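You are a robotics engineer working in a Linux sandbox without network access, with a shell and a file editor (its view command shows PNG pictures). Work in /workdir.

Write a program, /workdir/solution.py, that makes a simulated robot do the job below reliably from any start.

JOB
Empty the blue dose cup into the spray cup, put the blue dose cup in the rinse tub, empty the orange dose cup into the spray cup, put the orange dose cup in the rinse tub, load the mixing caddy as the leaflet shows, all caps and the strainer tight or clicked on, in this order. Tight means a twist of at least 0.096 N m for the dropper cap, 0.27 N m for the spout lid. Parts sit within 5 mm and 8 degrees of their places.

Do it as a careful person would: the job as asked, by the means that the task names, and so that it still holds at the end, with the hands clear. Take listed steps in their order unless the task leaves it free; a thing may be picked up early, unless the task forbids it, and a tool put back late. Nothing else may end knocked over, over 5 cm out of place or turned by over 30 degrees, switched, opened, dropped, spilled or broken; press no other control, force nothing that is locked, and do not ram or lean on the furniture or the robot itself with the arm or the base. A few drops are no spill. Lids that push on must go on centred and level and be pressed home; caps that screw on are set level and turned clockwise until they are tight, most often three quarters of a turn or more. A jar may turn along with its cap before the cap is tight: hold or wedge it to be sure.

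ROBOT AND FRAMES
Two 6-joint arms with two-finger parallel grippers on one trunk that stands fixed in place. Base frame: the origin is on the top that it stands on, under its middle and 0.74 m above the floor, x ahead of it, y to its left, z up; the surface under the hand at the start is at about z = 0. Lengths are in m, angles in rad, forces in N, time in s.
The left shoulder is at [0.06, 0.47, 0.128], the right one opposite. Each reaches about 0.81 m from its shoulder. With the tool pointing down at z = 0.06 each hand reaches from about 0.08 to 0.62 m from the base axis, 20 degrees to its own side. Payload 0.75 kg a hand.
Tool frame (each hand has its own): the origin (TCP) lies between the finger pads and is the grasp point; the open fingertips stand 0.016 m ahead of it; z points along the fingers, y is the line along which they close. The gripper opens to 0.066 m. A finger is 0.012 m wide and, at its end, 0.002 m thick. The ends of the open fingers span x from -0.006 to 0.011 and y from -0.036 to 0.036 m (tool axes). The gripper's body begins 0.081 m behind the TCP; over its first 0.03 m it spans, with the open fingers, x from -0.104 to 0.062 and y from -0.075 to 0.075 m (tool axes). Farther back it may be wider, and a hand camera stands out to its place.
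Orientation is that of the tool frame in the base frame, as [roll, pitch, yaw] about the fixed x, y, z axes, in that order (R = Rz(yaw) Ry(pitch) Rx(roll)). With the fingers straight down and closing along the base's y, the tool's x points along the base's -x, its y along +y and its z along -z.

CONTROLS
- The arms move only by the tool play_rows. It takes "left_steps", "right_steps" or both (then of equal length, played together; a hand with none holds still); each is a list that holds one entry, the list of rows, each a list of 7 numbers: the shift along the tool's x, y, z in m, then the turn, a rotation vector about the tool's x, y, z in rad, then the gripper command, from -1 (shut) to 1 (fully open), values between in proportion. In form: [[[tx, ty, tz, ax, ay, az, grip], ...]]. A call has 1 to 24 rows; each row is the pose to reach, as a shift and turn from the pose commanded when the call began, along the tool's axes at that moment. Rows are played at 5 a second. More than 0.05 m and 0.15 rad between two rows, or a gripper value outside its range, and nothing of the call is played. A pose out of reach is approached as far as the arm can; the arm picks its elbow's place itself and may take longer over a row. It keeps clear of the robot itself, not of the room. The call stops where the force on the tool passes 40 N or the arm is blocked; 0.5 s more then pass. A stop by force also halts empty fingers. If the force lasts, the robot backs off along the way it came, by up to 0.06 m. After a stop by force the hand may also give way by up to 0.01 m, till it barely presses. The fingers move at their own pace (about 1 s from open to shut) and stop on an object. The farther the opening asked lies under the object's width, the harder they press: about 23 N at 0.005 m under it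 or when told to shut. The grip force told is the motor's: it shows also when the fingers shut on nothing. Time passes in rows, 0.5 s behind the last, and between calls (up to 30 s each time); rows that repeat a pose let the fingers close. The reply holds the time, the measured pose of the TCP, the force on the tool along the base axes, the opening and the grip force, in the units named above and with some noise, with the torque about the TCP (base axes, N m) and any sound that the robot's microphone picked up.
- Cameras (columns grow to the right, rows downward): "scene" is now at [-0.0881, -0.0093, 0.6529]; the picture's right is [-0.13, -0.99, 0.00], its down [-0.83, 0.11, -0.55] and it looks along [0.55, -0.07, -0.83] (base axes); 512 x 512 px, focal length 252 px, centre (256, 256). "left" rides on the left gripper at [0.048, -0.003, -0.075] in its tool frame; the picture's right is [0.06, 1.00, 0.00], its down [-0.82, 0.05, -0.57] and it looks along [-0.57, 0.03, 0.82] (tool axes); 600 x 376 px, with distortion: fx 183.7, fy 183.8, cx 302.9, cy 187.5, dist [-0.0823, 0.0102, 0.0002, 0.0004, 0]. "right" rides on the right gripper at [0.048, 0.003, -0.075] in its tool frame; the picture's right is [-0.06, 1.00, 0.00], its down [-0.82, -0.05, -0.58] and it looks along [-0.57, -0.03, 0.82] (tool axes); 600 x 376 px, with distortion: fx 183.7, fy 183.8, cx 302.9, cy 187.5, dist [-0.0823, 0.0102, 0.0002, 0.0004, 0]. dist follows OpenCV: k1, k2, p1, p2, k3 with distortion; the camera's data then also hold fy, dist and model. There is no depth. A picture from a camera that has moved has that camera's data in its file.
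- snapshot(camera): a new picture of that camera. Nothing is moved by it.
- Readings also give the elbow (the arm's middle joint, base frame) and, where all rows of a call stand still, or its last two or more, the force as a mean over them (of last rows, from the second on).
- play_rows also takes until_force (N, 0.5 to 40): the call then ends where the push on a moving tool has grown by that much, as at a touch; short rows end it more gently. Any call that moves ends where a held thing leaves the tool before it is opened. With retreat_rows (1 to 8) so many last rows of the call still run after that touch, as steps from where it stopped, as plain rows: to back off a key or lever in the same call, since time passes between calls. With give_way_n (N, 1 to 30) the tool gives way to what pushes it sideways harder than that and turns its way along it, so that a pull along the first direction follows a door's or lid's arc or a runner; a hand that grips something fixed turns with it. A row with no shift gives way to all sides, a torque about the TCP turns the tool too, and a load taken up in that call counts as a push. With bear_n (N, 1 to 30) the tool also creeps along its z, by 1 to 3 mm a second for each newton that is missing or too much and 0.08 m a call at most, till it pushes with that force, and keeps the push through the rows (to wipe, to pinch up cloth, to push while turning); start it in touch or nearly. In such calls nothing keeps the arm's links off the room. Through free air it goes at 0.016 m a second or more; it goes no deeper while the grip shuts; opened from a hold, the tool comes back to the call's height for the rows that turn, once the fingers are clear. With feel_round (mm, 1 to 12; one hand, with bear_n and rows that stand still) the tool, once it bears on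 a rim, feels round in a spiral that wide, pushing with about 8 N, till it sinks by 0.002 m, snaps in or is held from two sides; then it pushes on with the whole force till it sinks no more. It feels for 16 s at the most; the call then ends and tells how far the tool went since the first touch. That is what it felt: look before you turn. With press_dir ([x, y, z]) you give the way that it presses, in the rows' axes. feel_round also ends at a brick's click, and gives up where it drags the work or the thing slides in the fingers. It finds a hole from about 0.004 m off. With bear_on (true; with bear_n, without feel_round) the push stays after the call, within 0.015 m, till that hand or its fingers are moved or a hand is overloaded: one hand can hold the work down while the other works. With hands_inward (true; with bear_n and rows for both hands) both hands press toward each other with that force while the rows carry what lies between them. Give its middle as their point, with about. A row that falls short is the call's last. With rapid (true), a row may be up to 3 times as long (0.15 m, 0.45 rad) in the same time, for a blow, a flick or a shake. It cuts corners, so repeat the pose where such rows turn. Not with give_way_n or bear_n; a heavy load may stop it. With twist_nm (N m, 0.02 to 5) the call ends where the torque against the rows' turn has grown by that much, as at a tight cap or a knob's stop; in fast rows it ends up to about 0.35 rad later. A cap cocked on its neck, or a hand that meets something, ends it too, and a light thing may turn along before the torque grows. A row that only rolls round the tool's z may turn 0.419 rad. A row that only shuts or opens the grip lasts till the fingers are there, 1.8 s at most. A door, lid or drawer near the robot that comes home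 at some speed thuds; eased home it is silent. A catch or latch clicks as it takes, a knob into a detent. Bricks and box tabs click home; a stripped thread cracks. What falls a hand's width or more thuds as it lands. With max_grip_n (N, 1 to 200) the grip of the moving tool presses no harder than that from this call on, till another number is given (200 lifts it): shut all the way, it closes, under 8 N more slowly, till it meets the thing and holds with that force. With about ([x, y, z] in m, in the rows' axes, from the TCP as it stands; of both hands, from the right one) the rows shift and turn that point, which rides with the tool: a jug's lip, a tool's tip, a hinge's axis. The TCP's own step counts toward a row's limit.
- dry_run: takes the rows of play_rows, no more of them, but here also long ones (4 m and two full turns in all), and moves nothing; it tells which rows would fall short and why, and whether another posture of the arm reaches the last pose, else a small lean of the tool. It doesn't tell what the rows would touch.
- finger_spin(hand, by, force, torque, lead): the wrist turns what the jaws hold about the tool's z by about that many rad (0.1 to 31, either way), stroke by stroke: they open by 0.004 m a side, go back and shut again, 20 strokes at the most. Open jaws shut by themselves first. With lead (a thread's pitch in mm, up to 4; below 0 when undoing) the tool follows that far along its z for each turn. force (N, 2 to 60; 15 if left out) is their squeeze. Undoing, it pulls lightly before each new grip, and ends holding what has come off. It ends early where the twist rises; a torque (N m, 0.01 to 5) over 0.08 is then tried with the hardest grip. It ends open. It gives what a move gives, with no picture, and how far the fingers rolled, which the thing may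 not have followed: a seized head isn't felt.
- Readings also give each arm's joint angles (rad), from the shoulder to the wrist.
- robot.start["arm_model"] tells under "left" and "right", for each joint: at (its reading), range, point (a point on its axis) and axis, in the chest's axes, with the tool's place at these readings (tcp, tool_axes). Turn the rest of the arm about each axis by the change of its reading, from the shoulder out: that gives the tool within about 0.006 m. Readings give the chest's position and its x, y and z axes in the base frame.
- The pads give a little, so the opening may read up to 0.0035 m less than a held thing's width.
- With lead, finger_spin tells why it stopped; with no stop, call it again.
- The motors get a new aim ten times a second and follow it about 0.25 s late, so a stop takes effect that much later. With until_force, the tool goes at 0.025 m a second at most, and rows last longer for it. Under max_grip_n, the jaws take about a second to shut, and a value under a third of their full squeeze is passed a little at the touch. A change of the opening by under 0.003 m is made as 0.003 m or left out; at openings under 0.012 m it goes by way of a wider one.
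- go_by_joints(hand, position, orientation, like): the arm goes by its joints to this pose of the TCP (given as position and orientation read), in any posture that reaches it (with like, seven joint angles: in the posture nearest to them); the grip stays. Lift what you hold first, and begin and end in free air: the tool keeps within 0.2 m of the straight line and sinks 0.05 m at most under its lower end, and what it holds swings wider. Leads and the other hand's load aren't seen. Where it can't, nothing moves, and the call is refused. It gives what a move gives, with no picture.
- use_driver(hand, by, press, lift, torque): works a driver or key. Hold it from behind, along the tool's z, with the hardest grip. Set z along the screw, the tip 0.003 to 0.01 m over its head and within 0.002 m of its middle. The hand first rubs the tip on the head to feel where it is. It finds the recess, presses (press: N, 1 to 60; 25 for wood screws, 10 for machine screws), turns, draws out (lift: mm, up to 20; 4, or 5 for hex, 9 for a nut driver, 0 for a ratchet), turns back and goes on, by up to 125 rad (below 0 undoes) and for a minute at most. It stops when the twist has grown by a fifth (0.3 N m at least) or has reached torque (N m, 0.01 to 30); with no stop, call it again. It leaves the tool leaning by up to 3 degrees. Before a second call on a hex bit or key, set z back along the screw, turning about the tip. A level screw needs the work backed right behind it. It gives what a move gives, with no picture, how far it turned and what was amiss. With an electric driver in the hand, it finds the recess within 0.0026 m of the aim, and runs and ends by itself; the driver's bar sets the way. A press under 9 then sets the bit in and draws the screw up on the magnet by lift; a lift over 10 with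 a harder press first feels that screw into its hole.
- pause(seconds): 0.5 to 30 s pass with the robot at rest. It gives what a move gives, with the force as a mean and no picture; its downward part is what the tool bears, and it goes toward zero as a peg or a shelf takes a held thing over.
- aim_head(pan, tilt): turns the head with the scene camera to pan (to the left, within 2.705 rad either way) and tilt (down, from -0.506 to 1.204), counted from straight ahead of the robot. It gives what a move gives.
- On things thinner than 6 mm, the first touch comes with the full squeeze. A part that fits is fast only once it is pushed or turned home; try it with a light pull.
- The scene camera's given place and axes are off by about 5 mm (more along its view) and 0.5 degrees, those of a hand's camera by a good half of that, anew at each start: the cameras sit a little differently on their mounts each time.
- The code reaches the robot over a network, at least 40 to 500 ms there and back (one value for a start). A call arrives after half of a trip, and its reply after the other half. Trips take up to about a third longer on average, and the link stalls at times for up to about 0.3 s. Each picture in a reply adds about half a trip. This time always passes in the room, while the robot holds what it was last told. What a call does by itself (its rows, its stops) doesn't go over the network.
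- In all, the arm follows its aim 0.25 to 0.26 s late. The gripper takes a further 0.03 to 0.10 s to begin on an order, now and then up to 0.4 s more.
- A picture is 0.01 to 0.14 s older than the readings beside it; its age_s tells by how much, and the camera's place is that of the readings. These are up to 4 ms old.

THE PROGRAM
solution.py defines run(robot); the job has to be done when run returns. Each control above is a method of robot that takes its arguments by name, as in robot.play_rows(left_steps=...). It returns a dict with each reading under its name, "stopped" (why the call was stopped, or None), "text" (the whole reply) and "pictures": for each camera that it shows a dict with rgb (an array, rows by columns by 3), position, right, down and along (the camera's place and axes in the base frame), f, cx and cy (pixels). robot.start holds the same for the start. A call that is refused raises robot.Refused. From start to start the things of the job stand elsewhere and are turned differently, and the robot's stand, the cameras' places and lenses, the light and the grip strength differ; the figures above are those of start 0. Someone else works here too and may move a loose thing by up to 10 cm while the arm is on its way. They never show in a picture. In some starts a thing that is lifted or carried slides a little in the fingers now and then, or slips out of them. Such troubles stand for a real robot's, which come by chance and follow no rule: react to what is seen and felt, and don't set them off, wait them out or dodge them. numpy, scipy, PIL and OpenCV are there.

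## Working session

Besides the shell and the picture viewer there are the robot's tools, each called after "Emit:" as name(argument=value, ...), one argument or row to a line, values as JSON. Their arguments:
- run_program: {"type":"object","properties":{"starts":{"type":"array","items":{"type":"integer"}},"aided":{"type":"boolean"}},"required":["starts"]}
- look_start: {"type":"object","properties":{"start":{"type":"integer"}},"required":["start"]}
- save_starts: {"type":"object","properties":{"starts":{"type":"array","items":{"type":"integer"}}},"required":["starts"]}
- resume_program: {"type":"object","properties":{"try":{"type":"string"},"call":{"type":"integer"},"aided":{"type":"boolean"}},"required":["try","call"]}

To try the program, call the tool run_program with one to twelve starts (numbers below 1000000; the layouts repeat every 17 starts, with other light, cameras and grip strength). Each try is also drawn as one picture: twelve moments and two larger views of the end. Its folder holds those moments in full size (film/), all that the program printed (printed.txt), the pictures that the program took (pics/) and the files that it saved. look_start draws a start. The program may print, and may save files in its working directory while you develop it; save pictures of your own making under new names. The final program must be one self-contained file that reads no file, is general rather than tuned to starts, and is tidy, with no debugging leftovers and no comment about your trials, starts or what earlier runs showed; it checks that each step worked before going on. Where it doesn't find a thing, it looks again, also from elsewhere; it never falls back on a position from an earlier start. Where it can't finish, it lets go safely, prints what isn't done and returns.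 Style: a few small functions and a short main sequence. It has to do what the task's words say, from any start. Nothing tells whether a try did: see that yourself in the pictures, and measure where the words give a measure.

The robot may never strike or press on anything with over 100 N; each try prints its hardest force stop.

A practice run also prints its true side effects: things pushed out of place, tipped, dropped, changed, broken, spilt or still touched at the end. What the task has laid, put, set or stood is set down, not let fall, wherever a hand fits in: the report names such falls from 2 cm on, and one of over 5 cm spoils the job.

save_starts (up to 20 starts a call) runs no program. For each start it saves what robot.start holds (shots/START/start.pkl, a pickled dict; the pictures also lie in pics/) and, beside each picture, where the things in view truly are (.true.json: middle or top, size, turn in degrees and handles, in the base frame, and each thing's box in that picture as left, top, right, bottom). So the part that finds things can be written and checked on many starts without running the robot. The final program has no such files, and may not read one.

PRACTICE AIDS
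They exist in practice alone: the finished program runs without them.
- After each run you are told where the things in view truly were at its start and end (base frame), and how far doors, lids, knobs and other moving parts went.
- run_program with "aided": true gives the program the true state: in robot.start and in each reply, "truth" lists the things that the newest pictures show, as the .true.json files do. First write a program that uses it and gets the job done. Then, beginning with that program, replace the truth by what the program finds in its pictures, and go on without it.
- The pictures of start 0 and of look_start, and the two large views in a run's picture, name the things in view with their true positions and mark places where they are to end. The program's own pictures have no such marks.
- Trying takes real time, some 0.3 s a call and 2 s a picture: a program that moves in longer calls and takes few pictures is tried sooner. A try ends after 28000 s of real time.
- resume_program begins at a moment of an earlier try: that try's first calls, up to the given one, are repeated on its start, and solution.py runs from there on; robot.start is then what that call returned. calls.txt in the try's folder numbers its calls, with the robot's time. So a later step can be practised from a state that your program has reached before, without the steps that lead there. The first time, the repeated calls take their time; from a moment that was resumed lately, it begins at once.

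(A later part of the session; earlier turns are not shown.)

```bash
cd /workdir; cat src/p2b_things.py src/p3_vision.py
```

```text
def dose_cup(colour):
    return Lathe((0, 0, 0, colour), (14, 0, 0.5, colour), (17.6, 44, 0, colour), (0, 44, 0, colour))


def bottle(radius, shoulder, neck_foot, neck_radius, collar_top, height, colour, collar, *labels):
    return Lathe((0, 0, 0, colour), (radius, 0, 2.5, colour), *((radius, z, 0, band) for z, band in labels),
                 (radius, shoulder, 3, colour), (neck_radius, neck_foot, 0, collar), (neck_radius, collar_top, 0, colour),
                 (neck_radius, height, 0.3, colour), (0, height, 0, colour))


def cap(radius, height, colour):
    return Lathe((0, 0, 0, colour), (radius, 0, 0.3, colour), (radius, height, 1, colour), (0, height, 0, colour))


def capped(jar, lid, overlap):
    foot = jar.height - overlap
    rings = [ring for ring in zip(jar.r, jar.z, jar.colours) if ring[1] < foot] + [(jar.r[-2], foot, lid.colours[0])]
    rings += list(zip(lid.r, foot + lid.z, lid.colours))[1:]
    return Lathe(*((r / MM, z / MM, 0, colour) for r, z, colour in rings))


HOLES = {"reducer": (0.038, 0.080, 0.0265, 0.008), "gloss": (0.038, -0.005, 0.022, 0.008),
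         "paint": (0.038, -0.080, 0.019, 0.008), "spray cup": (-0.038, 0.0, 0.027, 0.008)}
FLATS = {
    "caddy": Block(*levels(160, 250, 0, 32), SLATE, BLACK, tuple(HOLES.values())),
    "cup board": Block(*levels(250, 180, 0, 8), WOOD, WOOD),
    "bottle board": Block(*levels(250, 160, 0, 8), WOOD, WOOD),
    "rinse tub": Tub(160, 90, 22, 4, PURPLE),
    "leaflet": Block((0, 0, 190, -210, 210), (266, 130, 134, -210, 210), WHITE, WHITE),
}
PARTS = {
    "reducer": bottle(25.6, 122.3, 128.5, 11.6, 137.7, 148, WHITE, ORANGE, (40, GREY), (100, WHITE)),
    "gloss": bottle(21.1, 92.4, 98.5, 10.6, 107.8, 118, SKY, BLUE, (31.5, GREY), (70, SKY)),
    "paint": bottle(18.1, 70.5, 77.5, 9.6, 86.5, 97, WHITE, BLACK),
    "spray cup": ClearCup(26, 82, 44),
    "blue dose cup": dose_cup(BLUE),
    "orange dose cup": dose_cup(ORANGE),
    "spout lid": Lathe((0, 0, 0, GREY), (29.9, 0, 0.5, GREY), (29.9, 13.8, 1, GREY), (20, 13.8, 0, GREY), (16, 20, 0, GREY),
                       (10, 20, 0, GREY), (10, 34, 0.3, GREY), (6.5, 34, 0, BLACK), (0, 34, 0, BLACK)),
    "orange cap": cap(14.65, 19, ORANGE),
    "blue cap": cap(13.65, 19, BLUE),
    "black cap": cap(12.65, 19, BLACK),
    "dust cap": cap(13.7, 28.3, RED),
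    "strainer": Lathe((0, 0, 0, YELLOW), (6.1, 0, 0.5, YELLOW), (6.1, 13.3, 0, YELLOW), (8.5, 13.3, 0, YELLOW),
                      (8.5, 22.3, 0.3, YELLOW), (0, 22.3, 0, YELLOW)),
}
BOTTLES, DROPPER_CAPS = ("reducer", "gloss", "paint"), ("orange cap", "blue cap", "black cap")
SHAPES = {**FLATS, **PARTS, **{"capped " + jar: capped(PARTS[jar], PARTS[lid], 14.5 * MM) for jar, lid in zip(BOTTLES, DROPPER_CAPS)}}
DOSE_CUPS = ("blue dose cup", "orange dose cup")
OPEN_CUPS = (*DOSE_CUPS, "spray cup")
FINGERS = [(sign, Block((z0, x0, x1, *sorted((sign * y0, sign * y1))), (z1, x2, x3, *sorted((sign * y2, sign * y3))), spacing=spacing))
           for sign in (1, -1) for z0, x0, x1, y0, y1, z1, x2, x3, y2, y3, spacing in
           ((-45, -23, 25, 6, 27, 16, -3, 10.5, 0, 3, (30, 30, 7)), (-78, -24, 24, 6, 28, -45, -23, 25, 6, 27, 25))]
HAND_BLOCKS = [Block((z0, x0, x1, -half, half), (z1, x2, x3, -half, half)) for z0, x0, x1, z1, x2, x3, half in
               ((-97, -28, 28, -77, -28, 28, 75), (-133, -80, -25, -113, -111, -25, 22), (-113, -111, -70, -94, -104, -96, 22),
                (-93, 28, 63, -72, 28, 63, 12), (-130, -37, 20, -97, -37, 20, 20), (-215, -32, 36, -130, -36, 38, 36))]
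FOREARM_BLOCK = Block((-30, -28, 28, -36, 36), (325, -28, 28, -36, 36), spacing=35)
UPPER_ARM_BLOCK = Block((0, -25, 25, -45, 45), (320, -25, 80, -45, 45), spacing=30)
PEDESTAL = Lathe((0, 0, 0, BLACK), (110, 0, 0, BLACK), (110, 16, 0, BLACK), (72, 16, 0, BLACK), (72, 160, 0, BLACK), (0, 160, 0, BLACK))
POLE_FOOT, POLE = cap(52, 30, SLATE), Block((0, -34, 34, -30, 30), (560, -125, -80, -24, 24))
FIXTURES = [(PEDESTAL, shift(*place[:2])) for place in SHOULDERS.values()] + [(POLE_FOOT, shift()), (POLE, shift())]
TABLE_LOW, TABLE_HIGH = np.array([-0.04, -0.70]), np.array([0.72, 0.54])
FLOOR_HEIGHTS = {"caddy": 0.032, "cup board": 0.008, "bottle board": 0.008, "rinse tub": 0.004}
STANDING_OR_LYING = ((False, [0]), (True, np.arange(0, 360, 15) * DEG))
WAYS_TO_REST = {**{name: ((False, np.arange(-24, 25, 4) * DEG),) for name in FLATS},
                "rinse tub": ((False, np.arange(-90, 90, 6) * DEG),), "spout lid": STANDING_OR_LYING[:1]}


# ---------------------------------------------------------------- pictures

TABLE_RGB = np.array([119, 148, 127], np.float32)
# Ranges of hue, saturation and brightness, in the light that gives the table TABLE_RGB.
PALETTE = (
    (TABLE, (-170, -120), (0.045, 0.14), (-0.9, 0.4)),
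    (GROUND, (-170, -120), (0.05, 0.14), (-0.8, 0.4)),
    (GROUND, (-65, -25), (0.06, 0.16), (-0.6, 0.4)),
    (WOOD, (-65, -25), (0.045, 0.14), (-1.3, 0.35)),
    (BLACK, (-360, 360), (-1, 0.045), (-9, -0.35)),
    (BLACK, (-360, 360), (-1, 0.11), (-9, -0.95)),
    (GREY, (-360, 360), (-1, 0.042), (-9, 0.2)),
    (GREY, (-360, 360), (-1, 0.11), (-9, -0.95)),
    (SLATE, (-360, 360), (-1, 0.035), (-0.55, 0.0)),
    (WHITE, (-360, 360), (-1, 0.045), (-0.12, 9)),
    (ORANGE, (-62, -20), (0.165, 1), (-9, 9)),
    (BLUE, (98, 142), (0.115, 1), (-9, 0.5)),
    (BLUE, (95, 155), (0.06, 1), (-9, -0.5)),
    (SKY, (100, 170), (0.025, 0.22), (-0.45, 9)),
    (YELLOW, (-108, -66), (0.12, 1), (-0.9, 9)),
    (RED, (-14, 14), (0.16, 1), (-9, 9)),
    (PURPLE, (42, 88), (0.07, 1), (-9, 0.4)),
)


@lru_cache
def colour_table():
    """How surely each shade is each colour, from 0 to 1."""
    red, green, blue = grid(*[np.arange(80) * 4.0 + 2] * 3).T
    total = red + green + blue + 30
    features = (np.arctan2(blue - green, red - green) / DEG, np.hypot(blue - green, red - green) / total,
                np.log(total / (TABLE_RGB.sum() + 30)))
    table = np.zeros((len(total), OTHER + 1), np.float32)
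    for colour, *ranges in PALETTE:
        inside = [np.clip(0.5 + np.minimum(value - low, high - value) / blur, 0, 1)
                  for value, (low, high), blur in zip(features, ranges, (12, 0.025, 0.2))]
        table[:, colour] = np.maximum(table[:, colour], np.prod(inside, 0))
    return table


def shade_of(rgb):
    cell = np.clip(rgb / 4, 0, 79).astype(np.int32)
    return (cell[..., 0] * 80 + cell[..., 1]) * 80 + cell[..., 2]


class View:
    """A picture with the camera that took it and the robot's parts as they stood."""

    def __init__(self, camera, picture, robot_bodies):
        self.camera, self.rgb, self.robot_bodies = camera, picture["rgb"], robot_bodies
        axes = Rotation.from_matrix(np.stack([picture["right"], picture["down"], picture["along"]], -1))
        self.setting = camera.setting(pose_of(picture["position"], axes.as_matrix()))
        self.focal = np.array([picture["f"], picture.get("fy", picture["f"])])
        self.centre = np.array([picture["cx"], picture["cy"]]) - 0.5
        self.lens = picture.get("dist", np.zeros(5))
        pixels = self.rgb[::2, ::2].reshape(-1, 3).astype(np.float32)
        table = pixels[(pixels[:, 1] > 1.15 * pixels[:, 0]) & (pixels[:, 1] > 1.08 * pixels[:, 2]) & (pixels[:, 1] > 50)]
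        if len(table) > 1500:
            camera.gain = TABLE_RGB / np.median(table, 0)
        self.gain, self.shades = camera.gain, shade_of(self.rgb * camera.gain)
        self.refresh()

    def refresh(self):
        self.pose = self.camera.camera_at(self.setting)
        self.eye = self.pose[:3, 3]

    def twists(self):
        return self.camera.belief.twists(self.camera.slot, lambda errors: self.camera.camera_at(self.setting, errors))

    def project(self, points):
        """Pixels of points, and whether they lie in the picture."""
        x, y, depth = (self.pose[:3, :3].T @ (points - self.eye).reshape(-1, 3).T).reshape(3, *points.shape[:-1])
        x, y = x / np.maximum(depth, 1e-3), y / np.maximum(depth, 1e-3)
        (k1, k2, p1, p2), square = self.lens[:4], x * x + y * y
        scale = 1 + square * (k1 + k2 * square) + 2 * (p2 * x + p1 * y)
        column = (x * scale + square * p2) * self.focal[0] + self.centre[0]
        row = (y * scale + square * p1) * self.focal[1] + self.centre[1]
        inside = (column > 3) & (row > 3) & (column < self.rgb.shape[1] - 4) & (row < self.rgb.shape[0] - 4) & (square < 5)
        return np.stack([column, row], -1).clip(-100, 1000), inside

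    def shades_at(self, points):
        pixels, inside = self.project(points)
        cells = (pixels * inside[..., None] + 0.5).astype(int)
        return self.shades[cells[..., 1], cells[..., 0]], inside

    def strips(self, pixels, normals, offsets):
        """The colours along a line across each outline point."""
        lines = pixels[:, None] + offsets[:, None] * normals[:, None]
        image, sideways = self.rgb.astype(np.float32), normals[:, None, ::-1] * (1, -1)
        return sum(cv2.remap(image, (lines + k * sideways).astype(np.float32), None, cv2.INTER_CUBIC, borderMode=cv2.BORDER_REPLICATE)
                   for k in (-1, 0, 1)) * (self.gain / 3)


def hidden(eye, points, bodies, margin):
    """Whether the lines of sight to points pass through one of the bodies, or nearer to it than the margin."""
    length, rays = norm(points - eye), unit(points - eye)
    blocked = np.zeros(len(points), bool)
    for shape, pose in bodies:
        middle = pose[:3, :3] @ shape.opaque.middle + pose[:3, 3] - eye
        nearest = rays @ middle
        half = np.sqrt(np.maximum((shape.opaque.reach + margin) ** 2 - middle @ middle + nearest ** 2, 0))
        start, end = np.maximum(nearest - half, 0), np.minimum(nearest + half, length - 2 * MM)
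        near = np.nonzero((start < end) & ~blocked)[0]
        if not len(near):
            continue
        way = np.linspace(start[near], end[near], 24, axis=-1)
        distance = shape.opaque.distance(carry(inverse(pose), eye + way[..., None] * rays[near, None]))
        blocked[near] = (distance < np.minimum(0.1 * (length[near, None] - way) - 0.8 * MM, margin)).any(-1)
    return blocked


def find_edges(view, outline, pixels, normals, reach):
    """For each outline point: how far out along its normal the fitting edge lies, and how sure that is."""
    offsets = np.arange(-np.ceil(reach.max()) - 4, np.ceil(reach.max()) + 4.1, 0.5)
    strips = view.strips(pixels, normals, offsets)
    strength = 2 * norm(gaussian_filter1d(strips, 1.2, axis=1, order=1))
    inner = gaussian_filter1d(colour_table()[shade_of(strips), outline["inner"][:, None]], 1.0, axis=1)
    before, behind = np.roll(inner, 4, 1), np.roll(inner, -4, 1)
    clear, crease = (outline["inner"] == CLEAR)[:, None], (outline["inner"] == outline["outer"])[:, None]
    fine = np.clip((5 - reach[:, None]) / 2.5, 0, 1)
    colours = np.where(crease, 0, np.maximum(before - behind, 0)) + fine * np.where(clear, 0.5, 0.08 + 0.3 * before)
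    peak = (strength >= np.roll(strength, 1, 1)) & (strength >= np.roll(strength, -1, 1)) & (np.abs(offsets) <= reach[:, None])
    sureness = peak * np.clip((strength - 2) / 6, 0, 1) * colours
    best = (sureness * np.sqrt(np.minimum(strength, 25)) * np.exp(-(offsets / reach[:, None]) ** 2)).argmax(1).clip(1, len(offsets) - 2)
    rows = np.arange(len(best))
    left, middle, right = (strength[rows, best + k] for k in (-1, 0, 1))
    between = np.clip((left - right) / np.minimum(left - 2 * middle + right, -1e-6), -1, 1)
    return offsets[best] + 0.25 * between, np.minimum(sureness[rows, best], 1)


@lru_cache(None)
def sketch(shape, direction):
    """Pairs of points just inside and outside a shape's outline, and its colour there, from a rough direction."""
    eye = shape.middle + 0.4 * unit(np.array(direction) + 0.01)
    outline = shape.outline(eye)
    outline = outline[(outline["inner"] != outline["outer"]) & (outline["inner"] != CLEAR)]
    outline = outline[~hidden(eye, outline["point"], [(shape, np.eye(4))], -0.5 * MM)]
    outline = outline[np.linspace(0, len(outline) - 1, min(len(outline), int(24 + 400 * shape.reach))).astype(int)]
    sight = unit(outline["point"] - eye)
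    across = unit(np.cross(outline["tangent"], sight))
    across *= np.sign((across * outline["outward"]).sum(-1, keepdims=True)) * np.clip(shape.reach / 5, 3 * MM, 4.5 * MM)
    return np.stack([outline["point"] - across, outline["point"] + across], 1), outline["inner"]


def resemblance(view, shape, poses):
    """How well a picture shows a shape at each of many poses, 1 at best; the more poses, the fewer points."""
    stride = 1 + min(len(poses) // 700, 3)
    poses = shape.facing(poses, view.eye)
    eyes = carry(inverse(poses), view.eye[None])[:, 0]
    directions = np.round(4 * unit(eyes - shape.middle)).astype(int)
    groups, scores = directions @ (100, 10, 1), np.zeros(len(poses))
    for group in np.unique(groups):
        members = groups == group
        direction = directions[members.argmax()]
        pairs, colours = (values[::stride] for values in sketch(shape, tuple(direction)))
        shades, inside = view.shades_at(carry(poses[members], pairs.swapaxes(0, 1)[:, None]))
        inner, outer = colour_table()[shades, colours]
        ground_inside, ground_outside = colour_table()[shades, np.where(colours == WOOD, TABLE, GROUND)]
        votes = inner * (1 - 0.85 * outer) + 0.45 * (1 - inner) * ((1 - ground_inside) * ground_outside - ground_inside)
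        scores[members] = (inside.all(0) * votes).sum(-1) / np.maximum(inside.all(0).sum(-1), 0.6 * len(colours))
    return scores
```

```bash
cd /workdir; cat src/p4_world.py
```

```text
# ---------------------------------------------------------------- what is believed about robot and things

class Belief:
    """Mean and covariance of all unknown errors."""

    def __init__(self):
        self.mean, self.covariance = np.zeros(0), np.zeros((0, 0))

    def add(self, spreads):
        slot = np.arange(len(spreads)) + len(self.mean)
        self.mean, self.covariance = np.pad(self.mean, (0, len(slot))), np.pad(self.covariance, (0, len(slot)))
        self.loosen(slot, np.diag(np.square(spreads)))
        return slot

    def fade(self, slot, share):
        self.mean[slot] *= share
        self.covariance[slot] *= share
        self.covariance[:, slot] *= share

    def loosen(self, slot, covariance):
        self.covariance[np.ix_(slot, slot)] += covariance

    def saved(self):
        return self.mean.copy(), self.covariance.copy()

    def restore(self, saved):
        self.mean, self.covariance = saved[0].copy(), saved[1].copy()

    def twists(self, slot, pose_for):
        """How a pose that depends on a slot's errors moves with each error, in the base frame."""
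        poses = pose_for(self.mean[slot] + 1e-6 * np.eye(len(slot) + 1, len(slot)))
        twists = np.zeros((6, len(self.mean)))
        twists[:, slot] = adjoint(poses[-1]) @ gap(poses[-1], poses[:-1]).T / 1e-6
        return twists


def spread(across, height, tilt, yaw):
    return np.array([across, across, height, tilt, tilt, yaw])


MISSED_SHARE, FOUND_SHARE, WELL_FOUND_SHARE = 0.25, 0.4, 0.8
SLIDE_SPREAD = np.array([3 * MM, MM, 5 * MM, 1.5 * DEG, 8 * DEG, 1.5 * DEG])


class Head:
    """The scene camera."""

    def __init__(self, belief):
        self.belief, self.name, self.gain = belief, "scene", np.ones(3, np.float32)
        self.slot = belief.add(spread(5 * MM, 8 * MM, 0.5 * DEG, 0.5 * DEG))

    def setting(self, told_pose):
        return told_pose

    def camera_at(self, told_pose, errors=None):
        return told_pose @ nudge(self.belief.mean[self.slot] if errors is None else errors)

    def forget_posture(self):
        """The head stays as it is."""


class ArmModel:
    """Where an arm truly is at given joint readings."""

    BASE, OFFSETS, SAG, REST, MOUNT = (slice(i, i + 6) for i in range(0, 30, 6))
    REST_SPREAD = spread(0.5 * MM, 0.5 * MM, 0.002, 0.002)

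    def __init__(self, belief, name):
        self.belief, self.name, self.gain = belief, name, np.ones(3, np.float32)
        self.slot = belief.add(np.r_[spread(5 * MM, 4 * MM, 0.005, 0.005), [0.03] * 6, [0.008] * 6,
                                     self.REST_SPREAD, spread(3 * MM, 3 * MM, 0.006, 0.006)])
        self.told_shoulder, self.mount = shift(*SHOULDERS[name]), camera_mount(name)
        self.q, self.seen_at, self.width = np.zeros(6), np.zeros(6), OPENING

    def setting(self, told_camera):
        return joints_for(inverse(self.told_shoulder) @ told_camera @ inverse(self.mount))

    def links_at(self, q, errors=None):
        errors = self.belief.mean[self.slot] if errors is None else errors
        shoulder = self.told_shoulder @ nudge(errors[..., self.BASE])
        q = q + errors[..., self.OFFSETS] + errors[..., self.SAG] * gravity_loads(q)
        elbow, _, tool = link_poses(q)
        return shoulder @ turn(Z, q[..., 0]) @ turn(Y, q[..., 1]), shoulder @ elbow, shoulder @ tool @ nudge(errors[..., self.REST])

    def tool_at(self, q, errors=None):
        return self.links_at(q, errors)[2]

    def camera_at(self, q, errors=None):
        errors = self.belief.mean[self.slot] if errors is None else errors
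        return self.tool_at(q, errors) @ self.mount @ nudge(errors[..., self.MOUNT])

    def joints_to(self, tool):
        """The readings at which the tool truly has a pose."""
        errors = self.belief.mean[self.slot]
        q = joints_for(inverse(self.told_shoulder @ nudge(errors[self.BASE])) @ tool @ inverse(nudge(errors[self.REST])))
        q = q - errors[self.OFFSETS]
        return q - errors[self.SAG] * gravity_loads(q)

    @property
    def tool(self):
        return self.tool_at(self.q)

    def twists(self):
        return self.belief.twists(self.slot, lambda errors: self.tool_at(self.q, errors))

    def bodies(self, q=None, width=None):
        """Shapes and poses of fingers, hand and links."""
        upper_arm, forearm, tool = self.links_at(self.q if q is None else q)
        half = (self.width if width is None else width) / 2
        return ([(shape, tool @ shift(y=sign * half)) for sign, shape in FINGERS] + [(shape, tool) for shape in HAND_BLOCKS]
                + [(FOREARM_BLOCK, forearm), (UPPER_ARM_BLOCK, upper_arm)])

    def forget_posture(self):
        """What the model left unexplained in one posture holds less in another."""
        share = np.exp(-0.03 - norm(self.q - self.seen_at) / 0.7)
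        self.belief.fade(self.slot[self.REST], share)
        self.belief.loosen(self.slot[self.REST], np.diag((1 - share ** 2) * self.REST_SPREAD ** 2))
        self.seen_at = self.q


class Thing:
    """A shape with its pose, kept in the frame of what carries it: the hand that holds it or the thing that it sits in."""

    def __init__(self, belief, name):
        self.belief, self.name = belief, name
        self.slot = belief.add(np.r_[np.zeros(6), 4 * MM])
        self.anchor, self.holder, self.base, self.known, self.doubted = np.eye(4), None, None, False, False

    @property
    def shape(self):
        return SHAPES[self.name]

    @property
    def frame(self):
        return self.holder.tool if self.holder else self.base.pose if self.base else np.eye(4)

    @property
    def local_pose(self):
        return self.anchor @ nudge(self.belief.mean[self.slot[:6]])

    @property
    def pose(self):
        return self.frame @ self.local_pose

    @property
    def middle(self):
        return carry(self.pose, self.shape.middle[None])[0]

    def put(self, pose, spreads, holder=None, base=None):
        self.holder, self.base, self.known = holder, base, True
        self.anchor = inverse(self.frame) @ pose
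        self.belief.fade(self.slot[:6], 0)
        self.loosen(spreads)

    def loosen(self, spreads):
        """Adds doubt along and about the room's axes, at the thing's middle; if held, the tool's axes, at the TCP."""
        steps = adjoint(inverse(self.pose) @ (self.frame if self.holder else shift(*self.middle))) * spreads
        steps[5] *= self.name in FLATS
        self.belief.loosen(self.slot[:6], steps @ steps.T)

    def jostle(self):
        """A thing that was touched may have shifted and tilted, and so may what it sits in."""
        self.loosen(spread(MM, 0, 0, 0.3 * DEG) if self.name in FLATS else spread(0.7 * MM, 0.7 * MM, 0.6 * DEG, 0))
        if self.base:
            self.base.jostle()

    def twists(self):
        """How its pose, and the level of a liquid in it, move with each error."""
        twists, carrier = np.zeros((7, len(self.belief.mean))), self.holder or self.base
        if carrier:
            twists[:6] = carrier.twists()[:6]
        twists[:6, self.slot[:6]], twists[6, self.slot[6]] = adjoint(self.pose), 1
        return twists

    def placed(self, outline):
        """Outline points in the base frame, with a liquid's surface level."""
        pose, points = self.pose, outline["point"].copy()
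        rise = self.belief.mean[self.slot[6]] - points[:, :2] @ pose[2, :2] / max(pose[2, 2], 0.5)
        points[:, 2] += outline["liquid"] * rise
        return carry(pose, points)


class World:
    """All things, and the ways to correct and find them in pictures."""

    def __init__(self, belief, arms):
        self.belief, self.arms, self.head = belief, arms, Head(belief)
        self.unseen_height, self.whim, self.random = 0.17, 0.0, np.random.default_rng(0)
        self.things = {name: Thing(belief, name) for name in (*FLATS, *PARTS)}

    def __getitem__(self, name):
        return self.things[name]

    def known(self, names=None):
        return [thing for name, thing in self.things.items() if thing.known and (names is None or name in names)]

    def load_of(self, arm):
        return next((thing for thing in self.known() if thing.holder is arm), None)

    def whims(self, *shape):
        """Random extra costs, so that what has failed is not tried again in just the same way."""
        return self.whim * self.random.random(shape)

    def bodies(self, without=()):
        return FIXTURES + [(thing.shape, thing.pose) for thing in self.known() if thing not in without]

    def view(self, camera, picture):
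        bodies = [body for arm in self.arms for body in arm.bodies()[:len(FINGERS) if arm is camera else None]]
        return View(camera, picture, bodies)

    def visible_outline(self, view, thing):
        pose = thing.pose
        outline = thing.shape.outline(carry(inverse(pose), view.eye[None])[0])
        pixels, inside = view.project(carry(pose, outline["point"]))
        spacing = np.clip(view.focal[0] * thing.shape.reach / norm(thing.middle - view.eye) / 15, 0.7, 3)
        outline = outline[inside][np.unique((pixels[inside] / spacing).round() @ (1, 2000), return_index=True)[1]]
        outline = outline[~hidden(view.eye, carry(pose, outline["point"]), [(thing.shape, pose)], -0.5 * MM)]
        return outline[~hidden(view.eye, thing.placed(outline), view.robot_bodies + self.bodies([thing]), 1.5 * MM)]

    def measure(self, view, thing, outline, camera_twists, zoom, blur):
        """Finds the edges near a thing's outline, and how they would move with its pose against the camera."""
        points, rotation = thing.placed(outline), thing.pose[:3, :3]
        pixels = view.project(points)[0]
        slopes = np.stack([view.project(points + 1e-5 * axis)[0] - pixels for axis in np.eye(3)], -1) / 1e-5
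        tangents, outward = ((slopes @ (outline[field] @ rotation.T)[..., None])[..., 0] for field in ("tangent", "outward"))
        normals = unit(tangents)[:, ::-1] * (1, -1)
        normals *= np.where((normals * outward).sum(-1, keepdims=True) < 0, -1, 1)
        pulls = (normals[:, None] @ slopes)[:, 0]
        rows = np.c_[pulls, np.cross(points, pulls), outline["liquid"] * (pulls @ rotation[:, 2])]
        twists = thing.twists() - np.pad(camera_twists, ((0, 1), (0, 0)))
        frame = np.pad(adjoint(shift(*thing.middle)), (0, 1))
        floor = frame @ np.diag(np.r_[spread(blur, blur, *[0.1 * MM / thing.shape.reach + 2 * blur] * 2), 0] ** 2) @ frame.T
        doubt = np.sqrt(np.abs(((rows @ (twists @ self.belief.covariance @ twists.T + floor)) * rows).sum(-1)))
        reach = np.maximum(np.minimum(1.5 + 2.5 * doubt, 28) * zoom, 2)
        return Sighting(rows, twists, floor, reach, *find_edges(view, outline, pixels, normals, reach))

    def rough_fit(self, view, things, slot):
        """The errors in a slot, drawn from the belief, that make things resemble a picture best."""
        random, covariance = np.random.default_rng(0), self.belief.covariance[np.ix_(slot, slot)]
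        twists = {thing: (thing.twists()[:6] - view.twists())[:, slot] for thing in things}
        leaders = np.zeros((30, len(slot)))
        for scatter in (1, 0.4, 0.2, 0.1):
            draws = leaders + scatter * random.multivariate_normal(0 * leaders[0], covariance, (22, len(leaders)), check_valid="ignore")
            draws = draws.reshape(-1, len(slot))
            ratings = sum(resemblance(view, thing.shape, nudge(draws @ twist.T) @ thing.pose) for thing, twist in twists.items())
            leaders = draws[np.argsort(-ratings)[np.arange(30) // 3]]
        return self.belief.mean[slot] + leaders[0]

    def correct(self, view, things, keep_robot=False, vague_slot=None):
        """Fits the belief to the outlines of things in a picture; gives for each the share that was found."""
        belief, prior, zoom, settled = self.belief, self.belief.mean.copy(), 1.0, 0
        view.refresh()
        if vague_slot is not None:
            belief.mean[vague_slot], zoom = self.rough_fit(view, things, vague_slot), 0.4
            view.refresh()
        camera_twists, blur = (0 * view.twists(), 1.2 * MM) if keep_robot else (view.twists(), 0.15 * MM)
        for round_number in range(12):
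            if round_number % 2 == 0:
                outlines = {thing: self.visible_outline(view, thing) for thing in things}
            sightings = {thing: self.measure(view, thing, outline, camera_twists, zoom, blur)
                         for thing, outline in outlines.items() if len(outline) >= 10}
            if not sightings:
                belief.mean = prior
                return {}
            start = belief.mean.copy()
            for sharpness in (0.4, 1, 1):
                parts = [sighting.evidence(belief.mean - start, start - prior, sharpness) for sighting in sightings.values()]
                information, pull = (sum(part) for part in zip(*parts))
                covariance = np.linalg.solve(np.eye(len(prior)) + belief.covariance @ information, belief.covariance)
                belief.mean = prior + covariance @ pull
            view.refresh()
            zoom *= 0.62
            settled += all(sighting.reach.max() <= 2 for sighting in sightings.values())
            if settled == 2:
                break
        belief.covariance = (covariance + covariance.T) / 2
        return {thing: sighting.found_share() for thing, sighting in sightings.items() if len(sighting.offsets) >= 16}

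    def follow_up(self, thing, view):
        """Tries whether a thing that a picture does not bear out well has shifted a little; gives the share found."""
        belief, before = self.belief, self.belief.saved()
        share = self.correct(view, [thing]).get(thing, 0)
        kept, needed = belief.saved() if share >= FOUND_SHARE else before, max(share + 0.12, 0.55)
        for vague_slot in None, thing.slot[:6]:
            belief.restore(before)
            thing.loosen(SLIDE_SPREAD if thing.holder else self.resting_spread(thing, thing.pose, 4 * MM))
            better = self.correct(view, [thing], vague_slot=vague_slot).get(thing, 0)
            if better > needed:
                share, kept, needed = better, belief.saved(), better + 0.03
        belief.restore(kept)
        view.refresh()
        return share

    def floor_under(self, points, without=()):
        """Height of what a thing would stand on at these places."""
        floor = np.zeros(points.shape[:-1])
        for flat in self.known(FLOOR_HEIGHTS):
            if flat not in without:
                local = carry(inverse(flat.pose), points)[..., :2]
                floor = np.maximum(floor, FLOOR_HEIGHTS[flat.name] * (np.abs(local) < flat.shape.corners[0, 2, :2]).all(-1))
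        return floor

    def resting(self, thing, spots, lying):
        """Poses of a thing that stands or lies with its middle over spots, given as x, y and heading."""
        poses = shift(spots[:, 0], spots[:, 1]) @ turn(Z, spots[:, 2])
        if thing.name in FLATS:
            return poses
        poses = poses @ turn(Y, lying * np.pi / 2) @ shift(*-thing.shape.middle)
        poses[:, 2, 3] += self.floor_under(spots) + np.where(lying, thing.shape.radius, thing.shape.height / 2)
        return poses

    def rate(self, thing, poses, views):
        """How well the pictures that should show it agree with a thing at each pose."""
        shape, others = thing.shape, self.bodies([thing])
        middles = carry(poses, UP[None] * shape.height if thing.name in FLATS else shape.opaque.middle[None])[:, 0]
        total, weights = np.zeros(len(poses)), np.zeros(len(poses))
        for view in views:
            seen = np.nonzero(view.project(middles)[1])[0]
            if thing.name not in FLATS:
                seen = seen[~hidden(view.eye, middles[seen], view.robot_bodies + others, 0)]
            if len(seen):
                weight = np.clip(view.focal[0] * shape.reach / norm(middles[seen] - view.eye) / 12, 0, 1)
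                total[seen] += weight * resemblance(view, shape, poses[seen])
                weights[seen] += weight
        return total / (weights + 0.05 * len(views))

    def likely_spots(self, thing, views, low, high, lying):
        """Places between two corners where the pictures show one of the thing's colours and nothing else stands."""
        shape = thing.shape.opaque
        step = np.clip(shape.reach / 5, 3 * MM, 7 * MM)
        spots = grid(np.arange(low[0], high[0], step), np.arange(low[1], high[1], step), [0])
        middles = carry(self.resting(thing, spots, lying), shape.middle[None])[:, 0]
        hits, looks = np.zeros(len(spots)), np.zeros(len(spots))
        for view in views:
            shades, inside = view.shades_at(middles)
            hits, looks = hits + colour_table()[shades, np.unique(shape.colours)[:, None]].max(0) * inside, looks + inside
        chosen = hits > 0.25 * looks
        if thing.name not in FLATS:
            chosen[chosen] = clearance(middles[chosen], self.bodies([thing])) > 0.6 * min(shape.radius, shape.height / 2)
        return spots[chosen]

    def search(self, thing, views, low=TABLE_LOW, high=TABLE_HIGH):
        """The resting pose between two corners that fits the pictures best, and its rating."""
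        random, best = np.random.default_rng(0), (None, 0.0)
        for lying, headings in WAYS_TO_REST.get(thing.name, STANDING_OR_LYING):
            spots = self.likely_spots(thing, views, low, high, lying)
            spots = (spots[:, None] + np.outer(headings, UP)).reshape(-1, 3)
            if not len(spots):
                continue
            spots = spots[random.permutation(len(spots))[:20000]]
            for scatter in (1, 0.6, 0.3, 0):
                poses = self.resting(thing, spots, lying)
                ratings = self.rate(thing, poses, views)
                leaders = spots[np.argsort(-ratings)[:int(3 + 27 * scatter)]]
                jitter = scatter * random.normal(size=(20, len(leaders), 3)) * (3 * MM, 3 * MM, 3 * MM / thing.shape.reach)
                spots = np.concatenate([leaders, (leaders + jitter).reshape(-1, 3)])
            if ratings.max() - 0.04 * lying > best[1]:
                best = poses[ratings.argmax()], ratings.max() - 0.04 * lying
        return best

    def locate(self, things, views, low=TABLE_LOW, high=TABLE_HIGH):
        """Finds things anew; the clearest takes its place first, and those who wanted the same place search again."""
        for thing in things:
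            thing.known = False
        finds = {thing: self.search(thing, views, low, high) for thing in things}
        while finds:
            thing = max(finds, key=lambda candidate: finds[candidate][1])
            pose, rating = finds.pop(thing)
            if rating < 0.3:
                return
            self.adopt(thing, pose, views)
            for rival, (pose, _) in finds.items():
                if pose is not None and clearance(carry(pose, rival.shape.skin), [(thing.shape, thing.pose)]).min() < -2 * MM:
                    finds[rival] = self.search(rival, views, low, high)

    def reconsider(self, thing, views, reach):
        """Takes a new resting pose near a thing's old one if that fits the pictures clearly better."""
        place = thing.middle[:2]
        pose, rating = self.search(thing, views, np.maximum(place - reach, TABLE_LOW), np.minimum(place + reach, TABLE_HIGH))
        if rating > max(thing.known * self.rate(thing, thing.pose[None], views)[0] + (0.25 if thing.base else 0.05), 0.3):
            self.adopt(thing, pose, views)

    def adopt(self, thing, pose, views):
        """Takes a resting pose for a thing and fits it to the nearest pictures."""
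        thing.put(pose, self.resting_spread(thing, pose, 4 * MM))
        for view in sorted(views, key=lambda view: norm(view.eye - thing.middle))[:8][::-1]:
            self.correct(view, [thing], keep_robot=True)

    def resting_spread(self, thing, pose, across):
        """The doubt about a resting pose: little in height and tilt, unless it lies or may lean on a board's edge."""
        if thing.name in FLATS:
            return spread(across, 0.05 * MM, 0.0005, across / thing.shape.reach)
        floors = self.floor_under(pose[:3, 3] + (thing.shape.radius + 4 * MM) * circle(16))
        if tilt_of(pose) < 45 * DEG and np.ptp(floors) == 0:
            return spread(across, 0.2 * MM, 0.2 * DEG, 0)
        return spread(across, 3 * MM, min(6 * MM / thing.shape.reach, 12 * DEG), across / thing.shape.reach)


@dataclass
class Sighting:
    """The edges found near one thing's outline in one picture."""
    rows: np.ndarray
    twists: np.ndarray
    floor: np.ndarray
    reach: np.ndarray
    offsets: np.ndarray
    sureness: np.ndarray

    def evidence(self, since_search, before_search, sharpness):
        """Information matrix and vector; edges far from the present fit count little."""
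        scale = self.reach / 4
        misfit = sharpness * (self.offsets - self.rows @ (self.twists @ since_search)) / scale
        weighted = self.rows.T * self.sureness / (1 + misfit ** 2) / scale ** 2
        information = weighted @ self.rows
        soften = np.linalg.inv(np.eye(7) + information @ self.floor)
        pull = weighted @ self.offsets + information @ self.twists @ before_search
        return self.twists.T @ soften @ information @ self.twists, self.twists.T @ soften @ pull

    def found_share(self):
        return np.mean((np.abs(self.offsets) < 1) & (self.sureness > 0.08))


def clearance(points, bodies):
    """Distance from points to the nearest of the bodies, up to 4 cm."""
    flat = points.reshape(-1, 3)
    distance = np.full(len(flat), 0.04)
    for shape, pose in bodies:
        near = np.nonzero(norm(flat - (pose[:3, :3] @ shape.middle + pose[:3, 3])) < shape.reach + 0.04)[0]
        distance[near] = np.minimum(distance[near], shape.distance(carry(inverse(pose), flat[near])))
    return distance.reshape(points.shape[:-1])
```

```bash
cd /workdir; cat src/p5_motion.py src/p6_looking.py
```

```text
# ---------------------------------------------------------------- moving an arm

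STIFFNESS = np.array([43, 265, 227, 10, 37, 10])
HOME = np.array([0, -0.45, 1.65, 0, 1.9, 0])


def subdivided(waypoints, pace):
    """The joint waypoints after the first, with more between them so that the tool steps no farther than the pace."""
    steps = []
    for start, end in zip(waypoints[:-1], waypoints[1:]):
        tools = link_poses(np.linspace(start, end, 9))[2]
        ways = gap(tools[:-1], tools[1:])
        count = 8 * max(norm(ways[:, :3]).max(), norm(ways[:, 3:]).max() / 3, np.abs(end - start).max() / 50) / pace
        steps.append(np.linspace(start, end, int(count) + 2)[1:])
    return np.concatenate(steps)


def straight(start, end, spacing=0.01):
    """Poses on the straight way from one pose to another, the first left out."""
    way = gap(start, end)
    count = int(max(norm(way[:3]), norm(way[3:]) / 8) / spacing) + 1
    return start @ nudge(np.linspace(0, 1, count + 1)[1:, None] * way)


class Arm(ArmModel):
    """Drives an arm so that it comes to rest where it should, in spite of its joints' friction."""

    def __init__(self, robot, belief, name):
        super().__init__(belief, name)
        self.robot, self.opening, self.learned, self.snaps = robot, OPENING, np.zeros((2, 6)), 0
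        self.read(robot.start)
        self.partner = self.command = self.stopped = self.grip = None

    def read(self, reply):
        rotation = Rotation.from_euler("xyz", reply[self.name + "_orientation"]).as_matrix()
        self.q = joints_for(inverse(self.told_shoulder) @ pose_of(reply[self.name + "_position"], rotation))
        self.width, self.reply = reply[self.name + "_width"], reply
        self.snaps += "snap" in reply["text"].partition("heard:")[2]

    def told_tool(self, q):
        return self.told_shoulder @ link_poses(q)[2]

    def take_command(self):
        """Makes the robot's commanded pose known again by commanding the pose that the arm has."""
        self.command = np.clip(self.q, JOINTS_LOW - 0.03, JOINTS_HIGH + 0.03)
        tool = self.told_tool(self.command)
        with suppress(self.robot.Refused):
            self.read(self.robot.go_by_joints(hand=self.name, position=tool[:3, 3].tolist(), like=self.reply[self.name + "_joint angles"],
                                              orientation=Rotation.from_matrix(tool[:3, :3]).as_euler("xyz").tolist()))

    def send(self, commands, **options):
        """Plays joint commands as rows; false if the robot stopped on the way."""
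        commands = subdivided([self.command, *commands], 0.044)
        for first in range(0, len(commands), 24):
            batch = commands[first:first + 24]
            rows = np.c_[gap(self.told_tool(self.command), self.told_tool(batch)), np.full(len(batch), 2 * self.opening / OPENING - 1)]
            self.read(self.robot.play_rows(**{self.name + "_steps": [rows.tolist()]}, **options))
            self.partner.read(self.reply)
            self.command = batch[-1]
            if self.reply["stopped"] or "out of reach" in self.reply["text"]:
                self.stopped = self.reply["stopped"] or "out of reach"
                self.take_command()
                return False
        return True

    def lead(self, q, way):
        """How far a command has to lie beyond each joint to move it down (-1), to hold it (0) or to move it up (1)."""
        shoulder = max(0.015 * np.sin(q[1] + q[2]) + 0.018 * np.sin(q[1] + UPPER_BEND), 0.004)
        sag = np.array([0, -shoulder, -0.008, 0, 0, 0]) + self.learned[0]
        friction = np.array([0.003, 0.9 * shoulder, 0.008, 0.002, 0.003, 0.003]) + self.learned[1]
        return sag + way * friction

    def jacobian(self):
        """Shift and turn of the TCP, in the base's axes, for each joint."""
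        tools = self.told_tool(self.q + 1e-6 * np.eye(7, 6))
        return np.kron(np.eye(2), tools[-1, :3, :3]) @ gap(tools[-1], tools[:-1]).T / 1e-6

    def follow(self, waypoints, pace=0.035, free=True, push=None, **options):
        """Goes through joint waypoints. In free air it learns the friction; in touch it can keep pushing with a force."""
        bias = 0 if push is None else self.jacobian()[:3].T @ push / STIFFNESS
        least = np.array([0.5, 0.7, 0.7, 1, 1, 2]) * (0.001 if push is None else 0.004)
        way, previous, commands = np.zeros(6), self.q, []
        for q in subdivided([self.q, *waypoints], pace):
            moves = np.abs(q - previous) > least
            way, previous = np.where(moves, np.sign(q - previous), way), np.where(moves, q, previous)
            commands.append(q + self.lead(q, way) + bias)
        arrived = self.send(commands + commands[-1:] * 2 + [q + self.lead(q, 0) + bias], **options)
        if arrived and free and push is None:
            self.learned = np.clip(self.learned + np.array([0.3 * way ** 2, 0.12 * way]) * (q - self.q), [[-0.04], [-0.003]], [[0.04], [0.004]])
        return arrived

    def go(self, waypoints, pace, **options):
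        if not self.follow(waypoints, pace, **options):
            raise Trouble(f"the {self.name} arm was stopped: {self.stopped}")

    def glide(self, tool, pace=0.02, **options):
        """Moves the tool on a straight line."""
        path = self.joints_to(straight(self.tool, tool, min(pace, 0.01)))
        if (limit_room(path) < -0.05).any():
            raise Trouble(f"the {self.name} arm cannot reach there")
        self.go(path, pace, **options)

    def settle(self, tool, tolerance, point=(0, 0, 0), pace=0.02):
        """Goes straight to a pose and corrects until a point of the tool is near enough to where it should be; height counts half."""
        for _ in range(6):
            self.glide(tool, pace)
            miss = carry(self.tool, np.array([point])) - carry(tool, np.array([point]))
            if norm(miss[0] * (1, 1, 0.5)) < tolerance and norm(gap(tool, self.tool)[3:]) < 15 * tolerance:
                break

    def set_fingers(self, opening, force=200):
        self.opening = np.clip(opening, 0, OPENING)
        self.send([self.command] * 4, max_grip_n=force)


def limit_room(q):
    """How far joints stay inside their limits."""
    return np.minimum(q - JOINTS_LOW, JOINTS_HIGH - q).min(-1)


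def room(world, arm, q, width=None, load=None, without=()):
    """For each set of joint readings, the gap between the arm, with a load (thing, pose in the tool), and all else."""
    bodies = arm.bodies(q, width)[:-1]
    points = [carry(pose, shape.skin) for shape, pose in bodies]
    padding = [np.full(len(shape.skin), 0 if i < len(FINGERS) else 5 * MM) for i, (shape, _) in enumerate(bodies)]
    without = [*without, world.load_of(arm)]
    if load:
        points.append(carry(arm.tool_at(q) @ load[1], load[0].shape.skin))
        padding.append(np.zeros(len(load[0].shape.skin)))
        without.append(load[0])
    points = np.concatenate(points, -2)
    gaps = np.minimum(clearance(points, world.bodies(without) + arm.partner.bodies()), points[..., 2] - world.unseen_height)
    return (np.minimum(gaps, TABLE_HIGH[0] - points[..., 0]) - np.concatenate(padding)).min(-1)


def effort(start, end):
    return norm((end - start) * (1, 1, 0.8, 0.4, 0.4, 0.2))


def levelled(arm, path, load_pose):
    """A joint path with the tool turned as little as is needed to keep its load upright."""
    tools = arm.tool_at(path)
    loads = tools @ load_pose
    righting = Rotation.from_rotvec(unit(np.cross(loads[:, :3, 2], UP)) * tilt_of(loads)[:, None])
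    return arm.joints_to(pose_of(tools[:, :3, 3], righting.as_matrix() @ tools[:, :3, :3]))


def detours(arm, goal):
    """Ways round, the short ones first: up from the start, in toward the arm's easy reach, and out and down to the goal."""
    random, ends, routes = np.random.default_rng(0), arm.tool_at(np.array([arm.q, goal])), []
    shoulder = arm.told_shoulder[:3, 3]
    easy = shoulder + 0.36 * unit((ends[:, :3, 3].mean(0) - shoulder) * (1, 1, 0)) + 0.08 * UP
    for _ in range(300):
        lifted = shift(z=random.uniform(0, 0.16, 2)) @ ends
        drawn_in = shift(*(random.random() * (random.normal(easy, 0.05) - lifted[:, :3, 3])).T) @ lifted
        stops = arm.joints_to(np.array([lifted[0], *drawn_in, lifted[1]]))
        routes.append([q for q in stops if random.random() < 0.65 and limit_room(q) > -0.05] or [HOME])
    yield from sorted(routes, key=lambda route: effort(np.array([arm.q, *route]), np.array([*route, goal])).sum())


def plan_path(world, arm, goal, load, wanted):
    """A joint path to a goal that keeps a cup upright and, but for its ends, keeps a wanted gap to everything."""
    if limit_room(goal) < -0.05:
        return None
    margin = room(world, arm, np.array([arm.q, goal]), load=load) - 2 * MM
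    if margin[1] < -8 * MM:
        return None
    for route in chain([[]], detours(arm, goal)):
        path = subdivided([arm.q, *route, goal], 0.02)
        if load and load[0].name in OPEN_CUPS:
            path = levelled(arm, path, load[1])
            if limit_room(path).min() < -0.05 or np.abs(np.diff([arm.q, *path], axis=0)).max() > 0.5:
                continue
        places = arm.tool_at(path)[:, :3, 3]
        from_ends = norm(places[:, None] - [arm.tool[:3, 3], places[-1]])
        needed = np.minimum((margin + 0.2 * np.maximum(from_ends - 0.01, 0)).min(-1), wanted)
        if all((room(world, arm, path[first::4], load=load) >= needed[first::4]).all() for first in range(min(4, len(path)))):
            return path if load and load[0].name in OPEN_CUPS else [*route, goal]
    return None


def travel(world, arm, *goals):
    """Moves an arm by its joints, round all that stands in the way, to the first of some goals that it can get to."""
    load = world.load_of(arm) and (world.load_of(arm), world.load_of(arm).local_pose)
    for wanted, goal in product((0.02, 0.007), goals):
        path = plan_path(world, arm, goal, load, wanted)
        if path is not None:
            return arm.go(path, 0.022 if load or wanted < 0.02 else 0.035)
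    raise Trouble(f"no clear way for the {arm.name} arm")


def viewpoints(world, arm, target, distance, earlier=()):
    """Joint readings from which the hand's camera sees a point, from farther off if need be, and if possible unlike earlier ones."""
    tilt, heading, roll, farther = grid(np.array([5, 20, 35, 50, 62, 75]) * DEG, np.arange(0, 360, 30) * DEG,
                                        np.arange(0, 360, 45) * DEG, [1, 1.4, 2]).T
    q = arm.joints_to(shift(*target) @ turn(Z, heading) @ turn(Y, np.pi - tilt) @ turn(Z, roll) @ shift(-0.02, 0, -distance * farther))
    costs = effort(arm.q, q) + 8 * farther + np.where((limit_room(q) > 0.05) & (np.abs(q[:, 3::2]) < (1.7, 2.3)).all(-1), 0, np.inf)
    if len(earlier):
        costs -= 2 * norm(q[:, None] - np.array(earlier)).min(-1).clip(0, 1.5)
    bodies = [(shape, pose) for shape, pose in world.bodies() + arm.partner.bodies()
              if shape.distance(carry(inverse(pose), target[None])) > 0.012]
    for candidate in q[np.argsort(costs)[:np.isfinite(costs).sum()]]:
        if not hidden(arm.camera_at(candidate)[:3, 3], target[None], bodies, 0.01)[0] and room(world, arm, candidate) > 0.02:
            yield candidate


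# ---------------------------------------------------------------- looking

TOUR = ((0.33, 0.06, 0.28), (0.48, 0.25, 0.27), (0.33, 0.38, 0.25), (0.15, 0.2, 0.25),
        (0.2, 0.02, 0.25), (0.42, 0.05, 0.26), (0.33, 0.05, 0.3), (0.35, 0.25, 0.33))


class Cell:
    """The robot with what it believes."""

    def __init__(self, robot):
        belief = Belief()
        self.robot, self.arms = robot, [Arm(robot, belief, name) for name in SHOULDERS]
        self.world, self.view = World(belief, self.arms), None
        for arm, partner in (self.arms, self.arms[::-1]):
            arm.partner = partner
            arm.take_command()

    def picture(self, camera):
        self.view = self.world.view(camera, self.robot.snapshot(camera=camera.name)["pictures"][camera.name])
        if camera in self.arms:
            camera.q = self.view.setting
        return self.view

    def look(self, camera, *focus, vague=False):
        """Takes a picture and corrects the belief with it; gives for each thing the share of its outline that was found."""
        world = self.world
        camera.forget_posture()
        view, before = self.picture(camera), world.belief.saved()
        shares = world.correct(view, world.known(), vague_slot=camera.slot if vague else None)
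        shares.pop(world["leaflet"], None)
        strays = [thing for thing, share in shares.items() if share < (WELL_FOUND_SHARE if thing in focus else FOUND_SHARE)]
        if strays and not vague:
            world.belief.restore(before)
            world.correct(view, [thing for thing in world.known() if thing not in strays])
            shares.update({thing: world.follow_up(thing, view) for thing in strays if thing in focus or not thing.base})
        for thing, share in shares.items():
            thing.doubted = share < (0.6 if thing.doubted else MISSED_SHARE)
        return shares

    def aim(self, arm, target, distance, earlier=()):
        """Points a hand's camera at a place."""
        travel(self.world, arm, *islice(viewpoints(self.world, arm, np.asarray(target), distance, earlier), 0, 24, 3))

    def free_arms(self):
        return [arm for arm in self.arms if not self.world.load_of(arm)]

    def rest(self, *arms):
        """Takes some free arms, or all, out of the way, the higher hand first."""
        for arm in 2 * sorted(arms or self.free_arms(), key=lambda arm: -arm.tool[2, 3]):
            if effort(arm.q, HOME) > 0.1:
                with suppress(Trouble):
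                    travel(self.world, arm, HOME)


def tour(cell, vague_looks=0):
    """Pictures of the whole table from the free hands."""
    views = []
    for arm in cell.free_arms():
        postures = []
        for x, y, distance in TOUR:
            with suppress(Trouble):
                cell.aim(arm, (x, y * np.sign(arm.told_shoulder[Y, 3]), 0), distance + cell.world.whims() / 30, postures)
                cell.look(arm, vague=len(postures) < vague_looks)
                postures.append(arm.q)
                views.append(cell.view)
        cell.rest(arm)
    return views


def look_round(cell, place, distance, count):
    """Pictures of a place from several sides, from the nearest free hand that can take them."""
    views = []
    for arm in sorted(cell.free_arms(), key=lambda arm: norm(arm.told_shoulder[:3, 3] - place)):
        with suppress(Trouble):
            while len(views) < count:
                if arm.partner in cell.free_arms():
                    cell.rest(arm.partner)
                cell.aim(arm, place, distance, [view.setting for view in views if view.camera is arm])
                cell.look(arm)
                views.append(cell.view)
    return views


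def find_furniture(cell):
    """Finds caddy, boards and tub in the scene picture: the cups' board is left of the caddy, the bottles' right of it."""
    world, view = cell.world, cell.picture(cell.world.head)
    for name in FLOOR_HEIGHTS:
        low, high = TABLE_LOW.copy(), TABLE_HIGH.copy()
        if name.endswith("board"):
            (low if name == "cup board" else high)[Y] = world["caddy"].middle[Y]
        pose, rating = world.search(world[name], [view], low, high)
        if rating > 0.35:
            world[name].put(pose, world.resting_spread(world[name], pose, 8 * MM))
    world.correct(view, world.known())
    for flat in world.known():
        flat.loosen(world.resting_spread(flat, flat.pose, 4 * MM))
    return view


def survey(cell):
    """Looks over the whole table with both hands, which also shows the errors of arms and cameras, and finds all things."""
    world = cell.world
    for arm in cell.arms:
        arm.follow([HOME])
    views = [find_furniture(cell), *tour(cell, vague_looks=3)]
    world.correct(views[0], world.known())
    for view in views:
        view.refresh()
    world.locate([world[name] for name in FLOOR_HEIGHTS if not world[name].known], views)
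    world.locate([world["leaflet"]], views, low=world["caddy"].middle[:2] + (0.08, -0.4))
    world.locate([world[name] for name in PARTS], views)
    world.unseen_height = 0
    for thing in sorted((world[name] for name in PARTS), key=lambda thing: (not thing.known, thing.middle[Y])):
        with suppress(Trouble):
            find(cell, thing)


def inspect(cell, thing):
    """Looks at a thing closely from two sides and decides anew how it rests; false if it is not there."""
    world = cell.world
    views = look_round(cell, thing.middle, 0.07 + 1.2 * thing.shape.reach, 2) or [cell.picture(world.head)]
    world.reconsider(thing, views, 0.025)
    shares = [share for view in views for share in world.correct(view, [thing], keep_robot=True).values()]
    thing.doubted = False
    return max(shares, default=1) > FOUND_SHARE if thing.base else np.mean(shares or 0) > 0.5


def find(cell, thing):
    """Makes sure where a thing is: looks where it was last seen, then round that place, then over the whole table."""
    world = cell.world
    reaches = [0.14] * thing.known + [1, 1] * (not thing.base)
    while not (thing.known and inspect(cell, thing)):
        cell.rest()
        if not reaches:
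            raise Trouble(f"the {thing.name} is nowhere to be seen")
        reach, world.unseen_height = reaches.pop(0), thing.shape.height + 0.02
        views = [cell.picture(world.head), *(tour(cell) if reach == 1 else look_round(cell, thing.middle, 0.24, 4))]
        world.unseen_height = 0
        world.reconsider(thing, views, reach)
```

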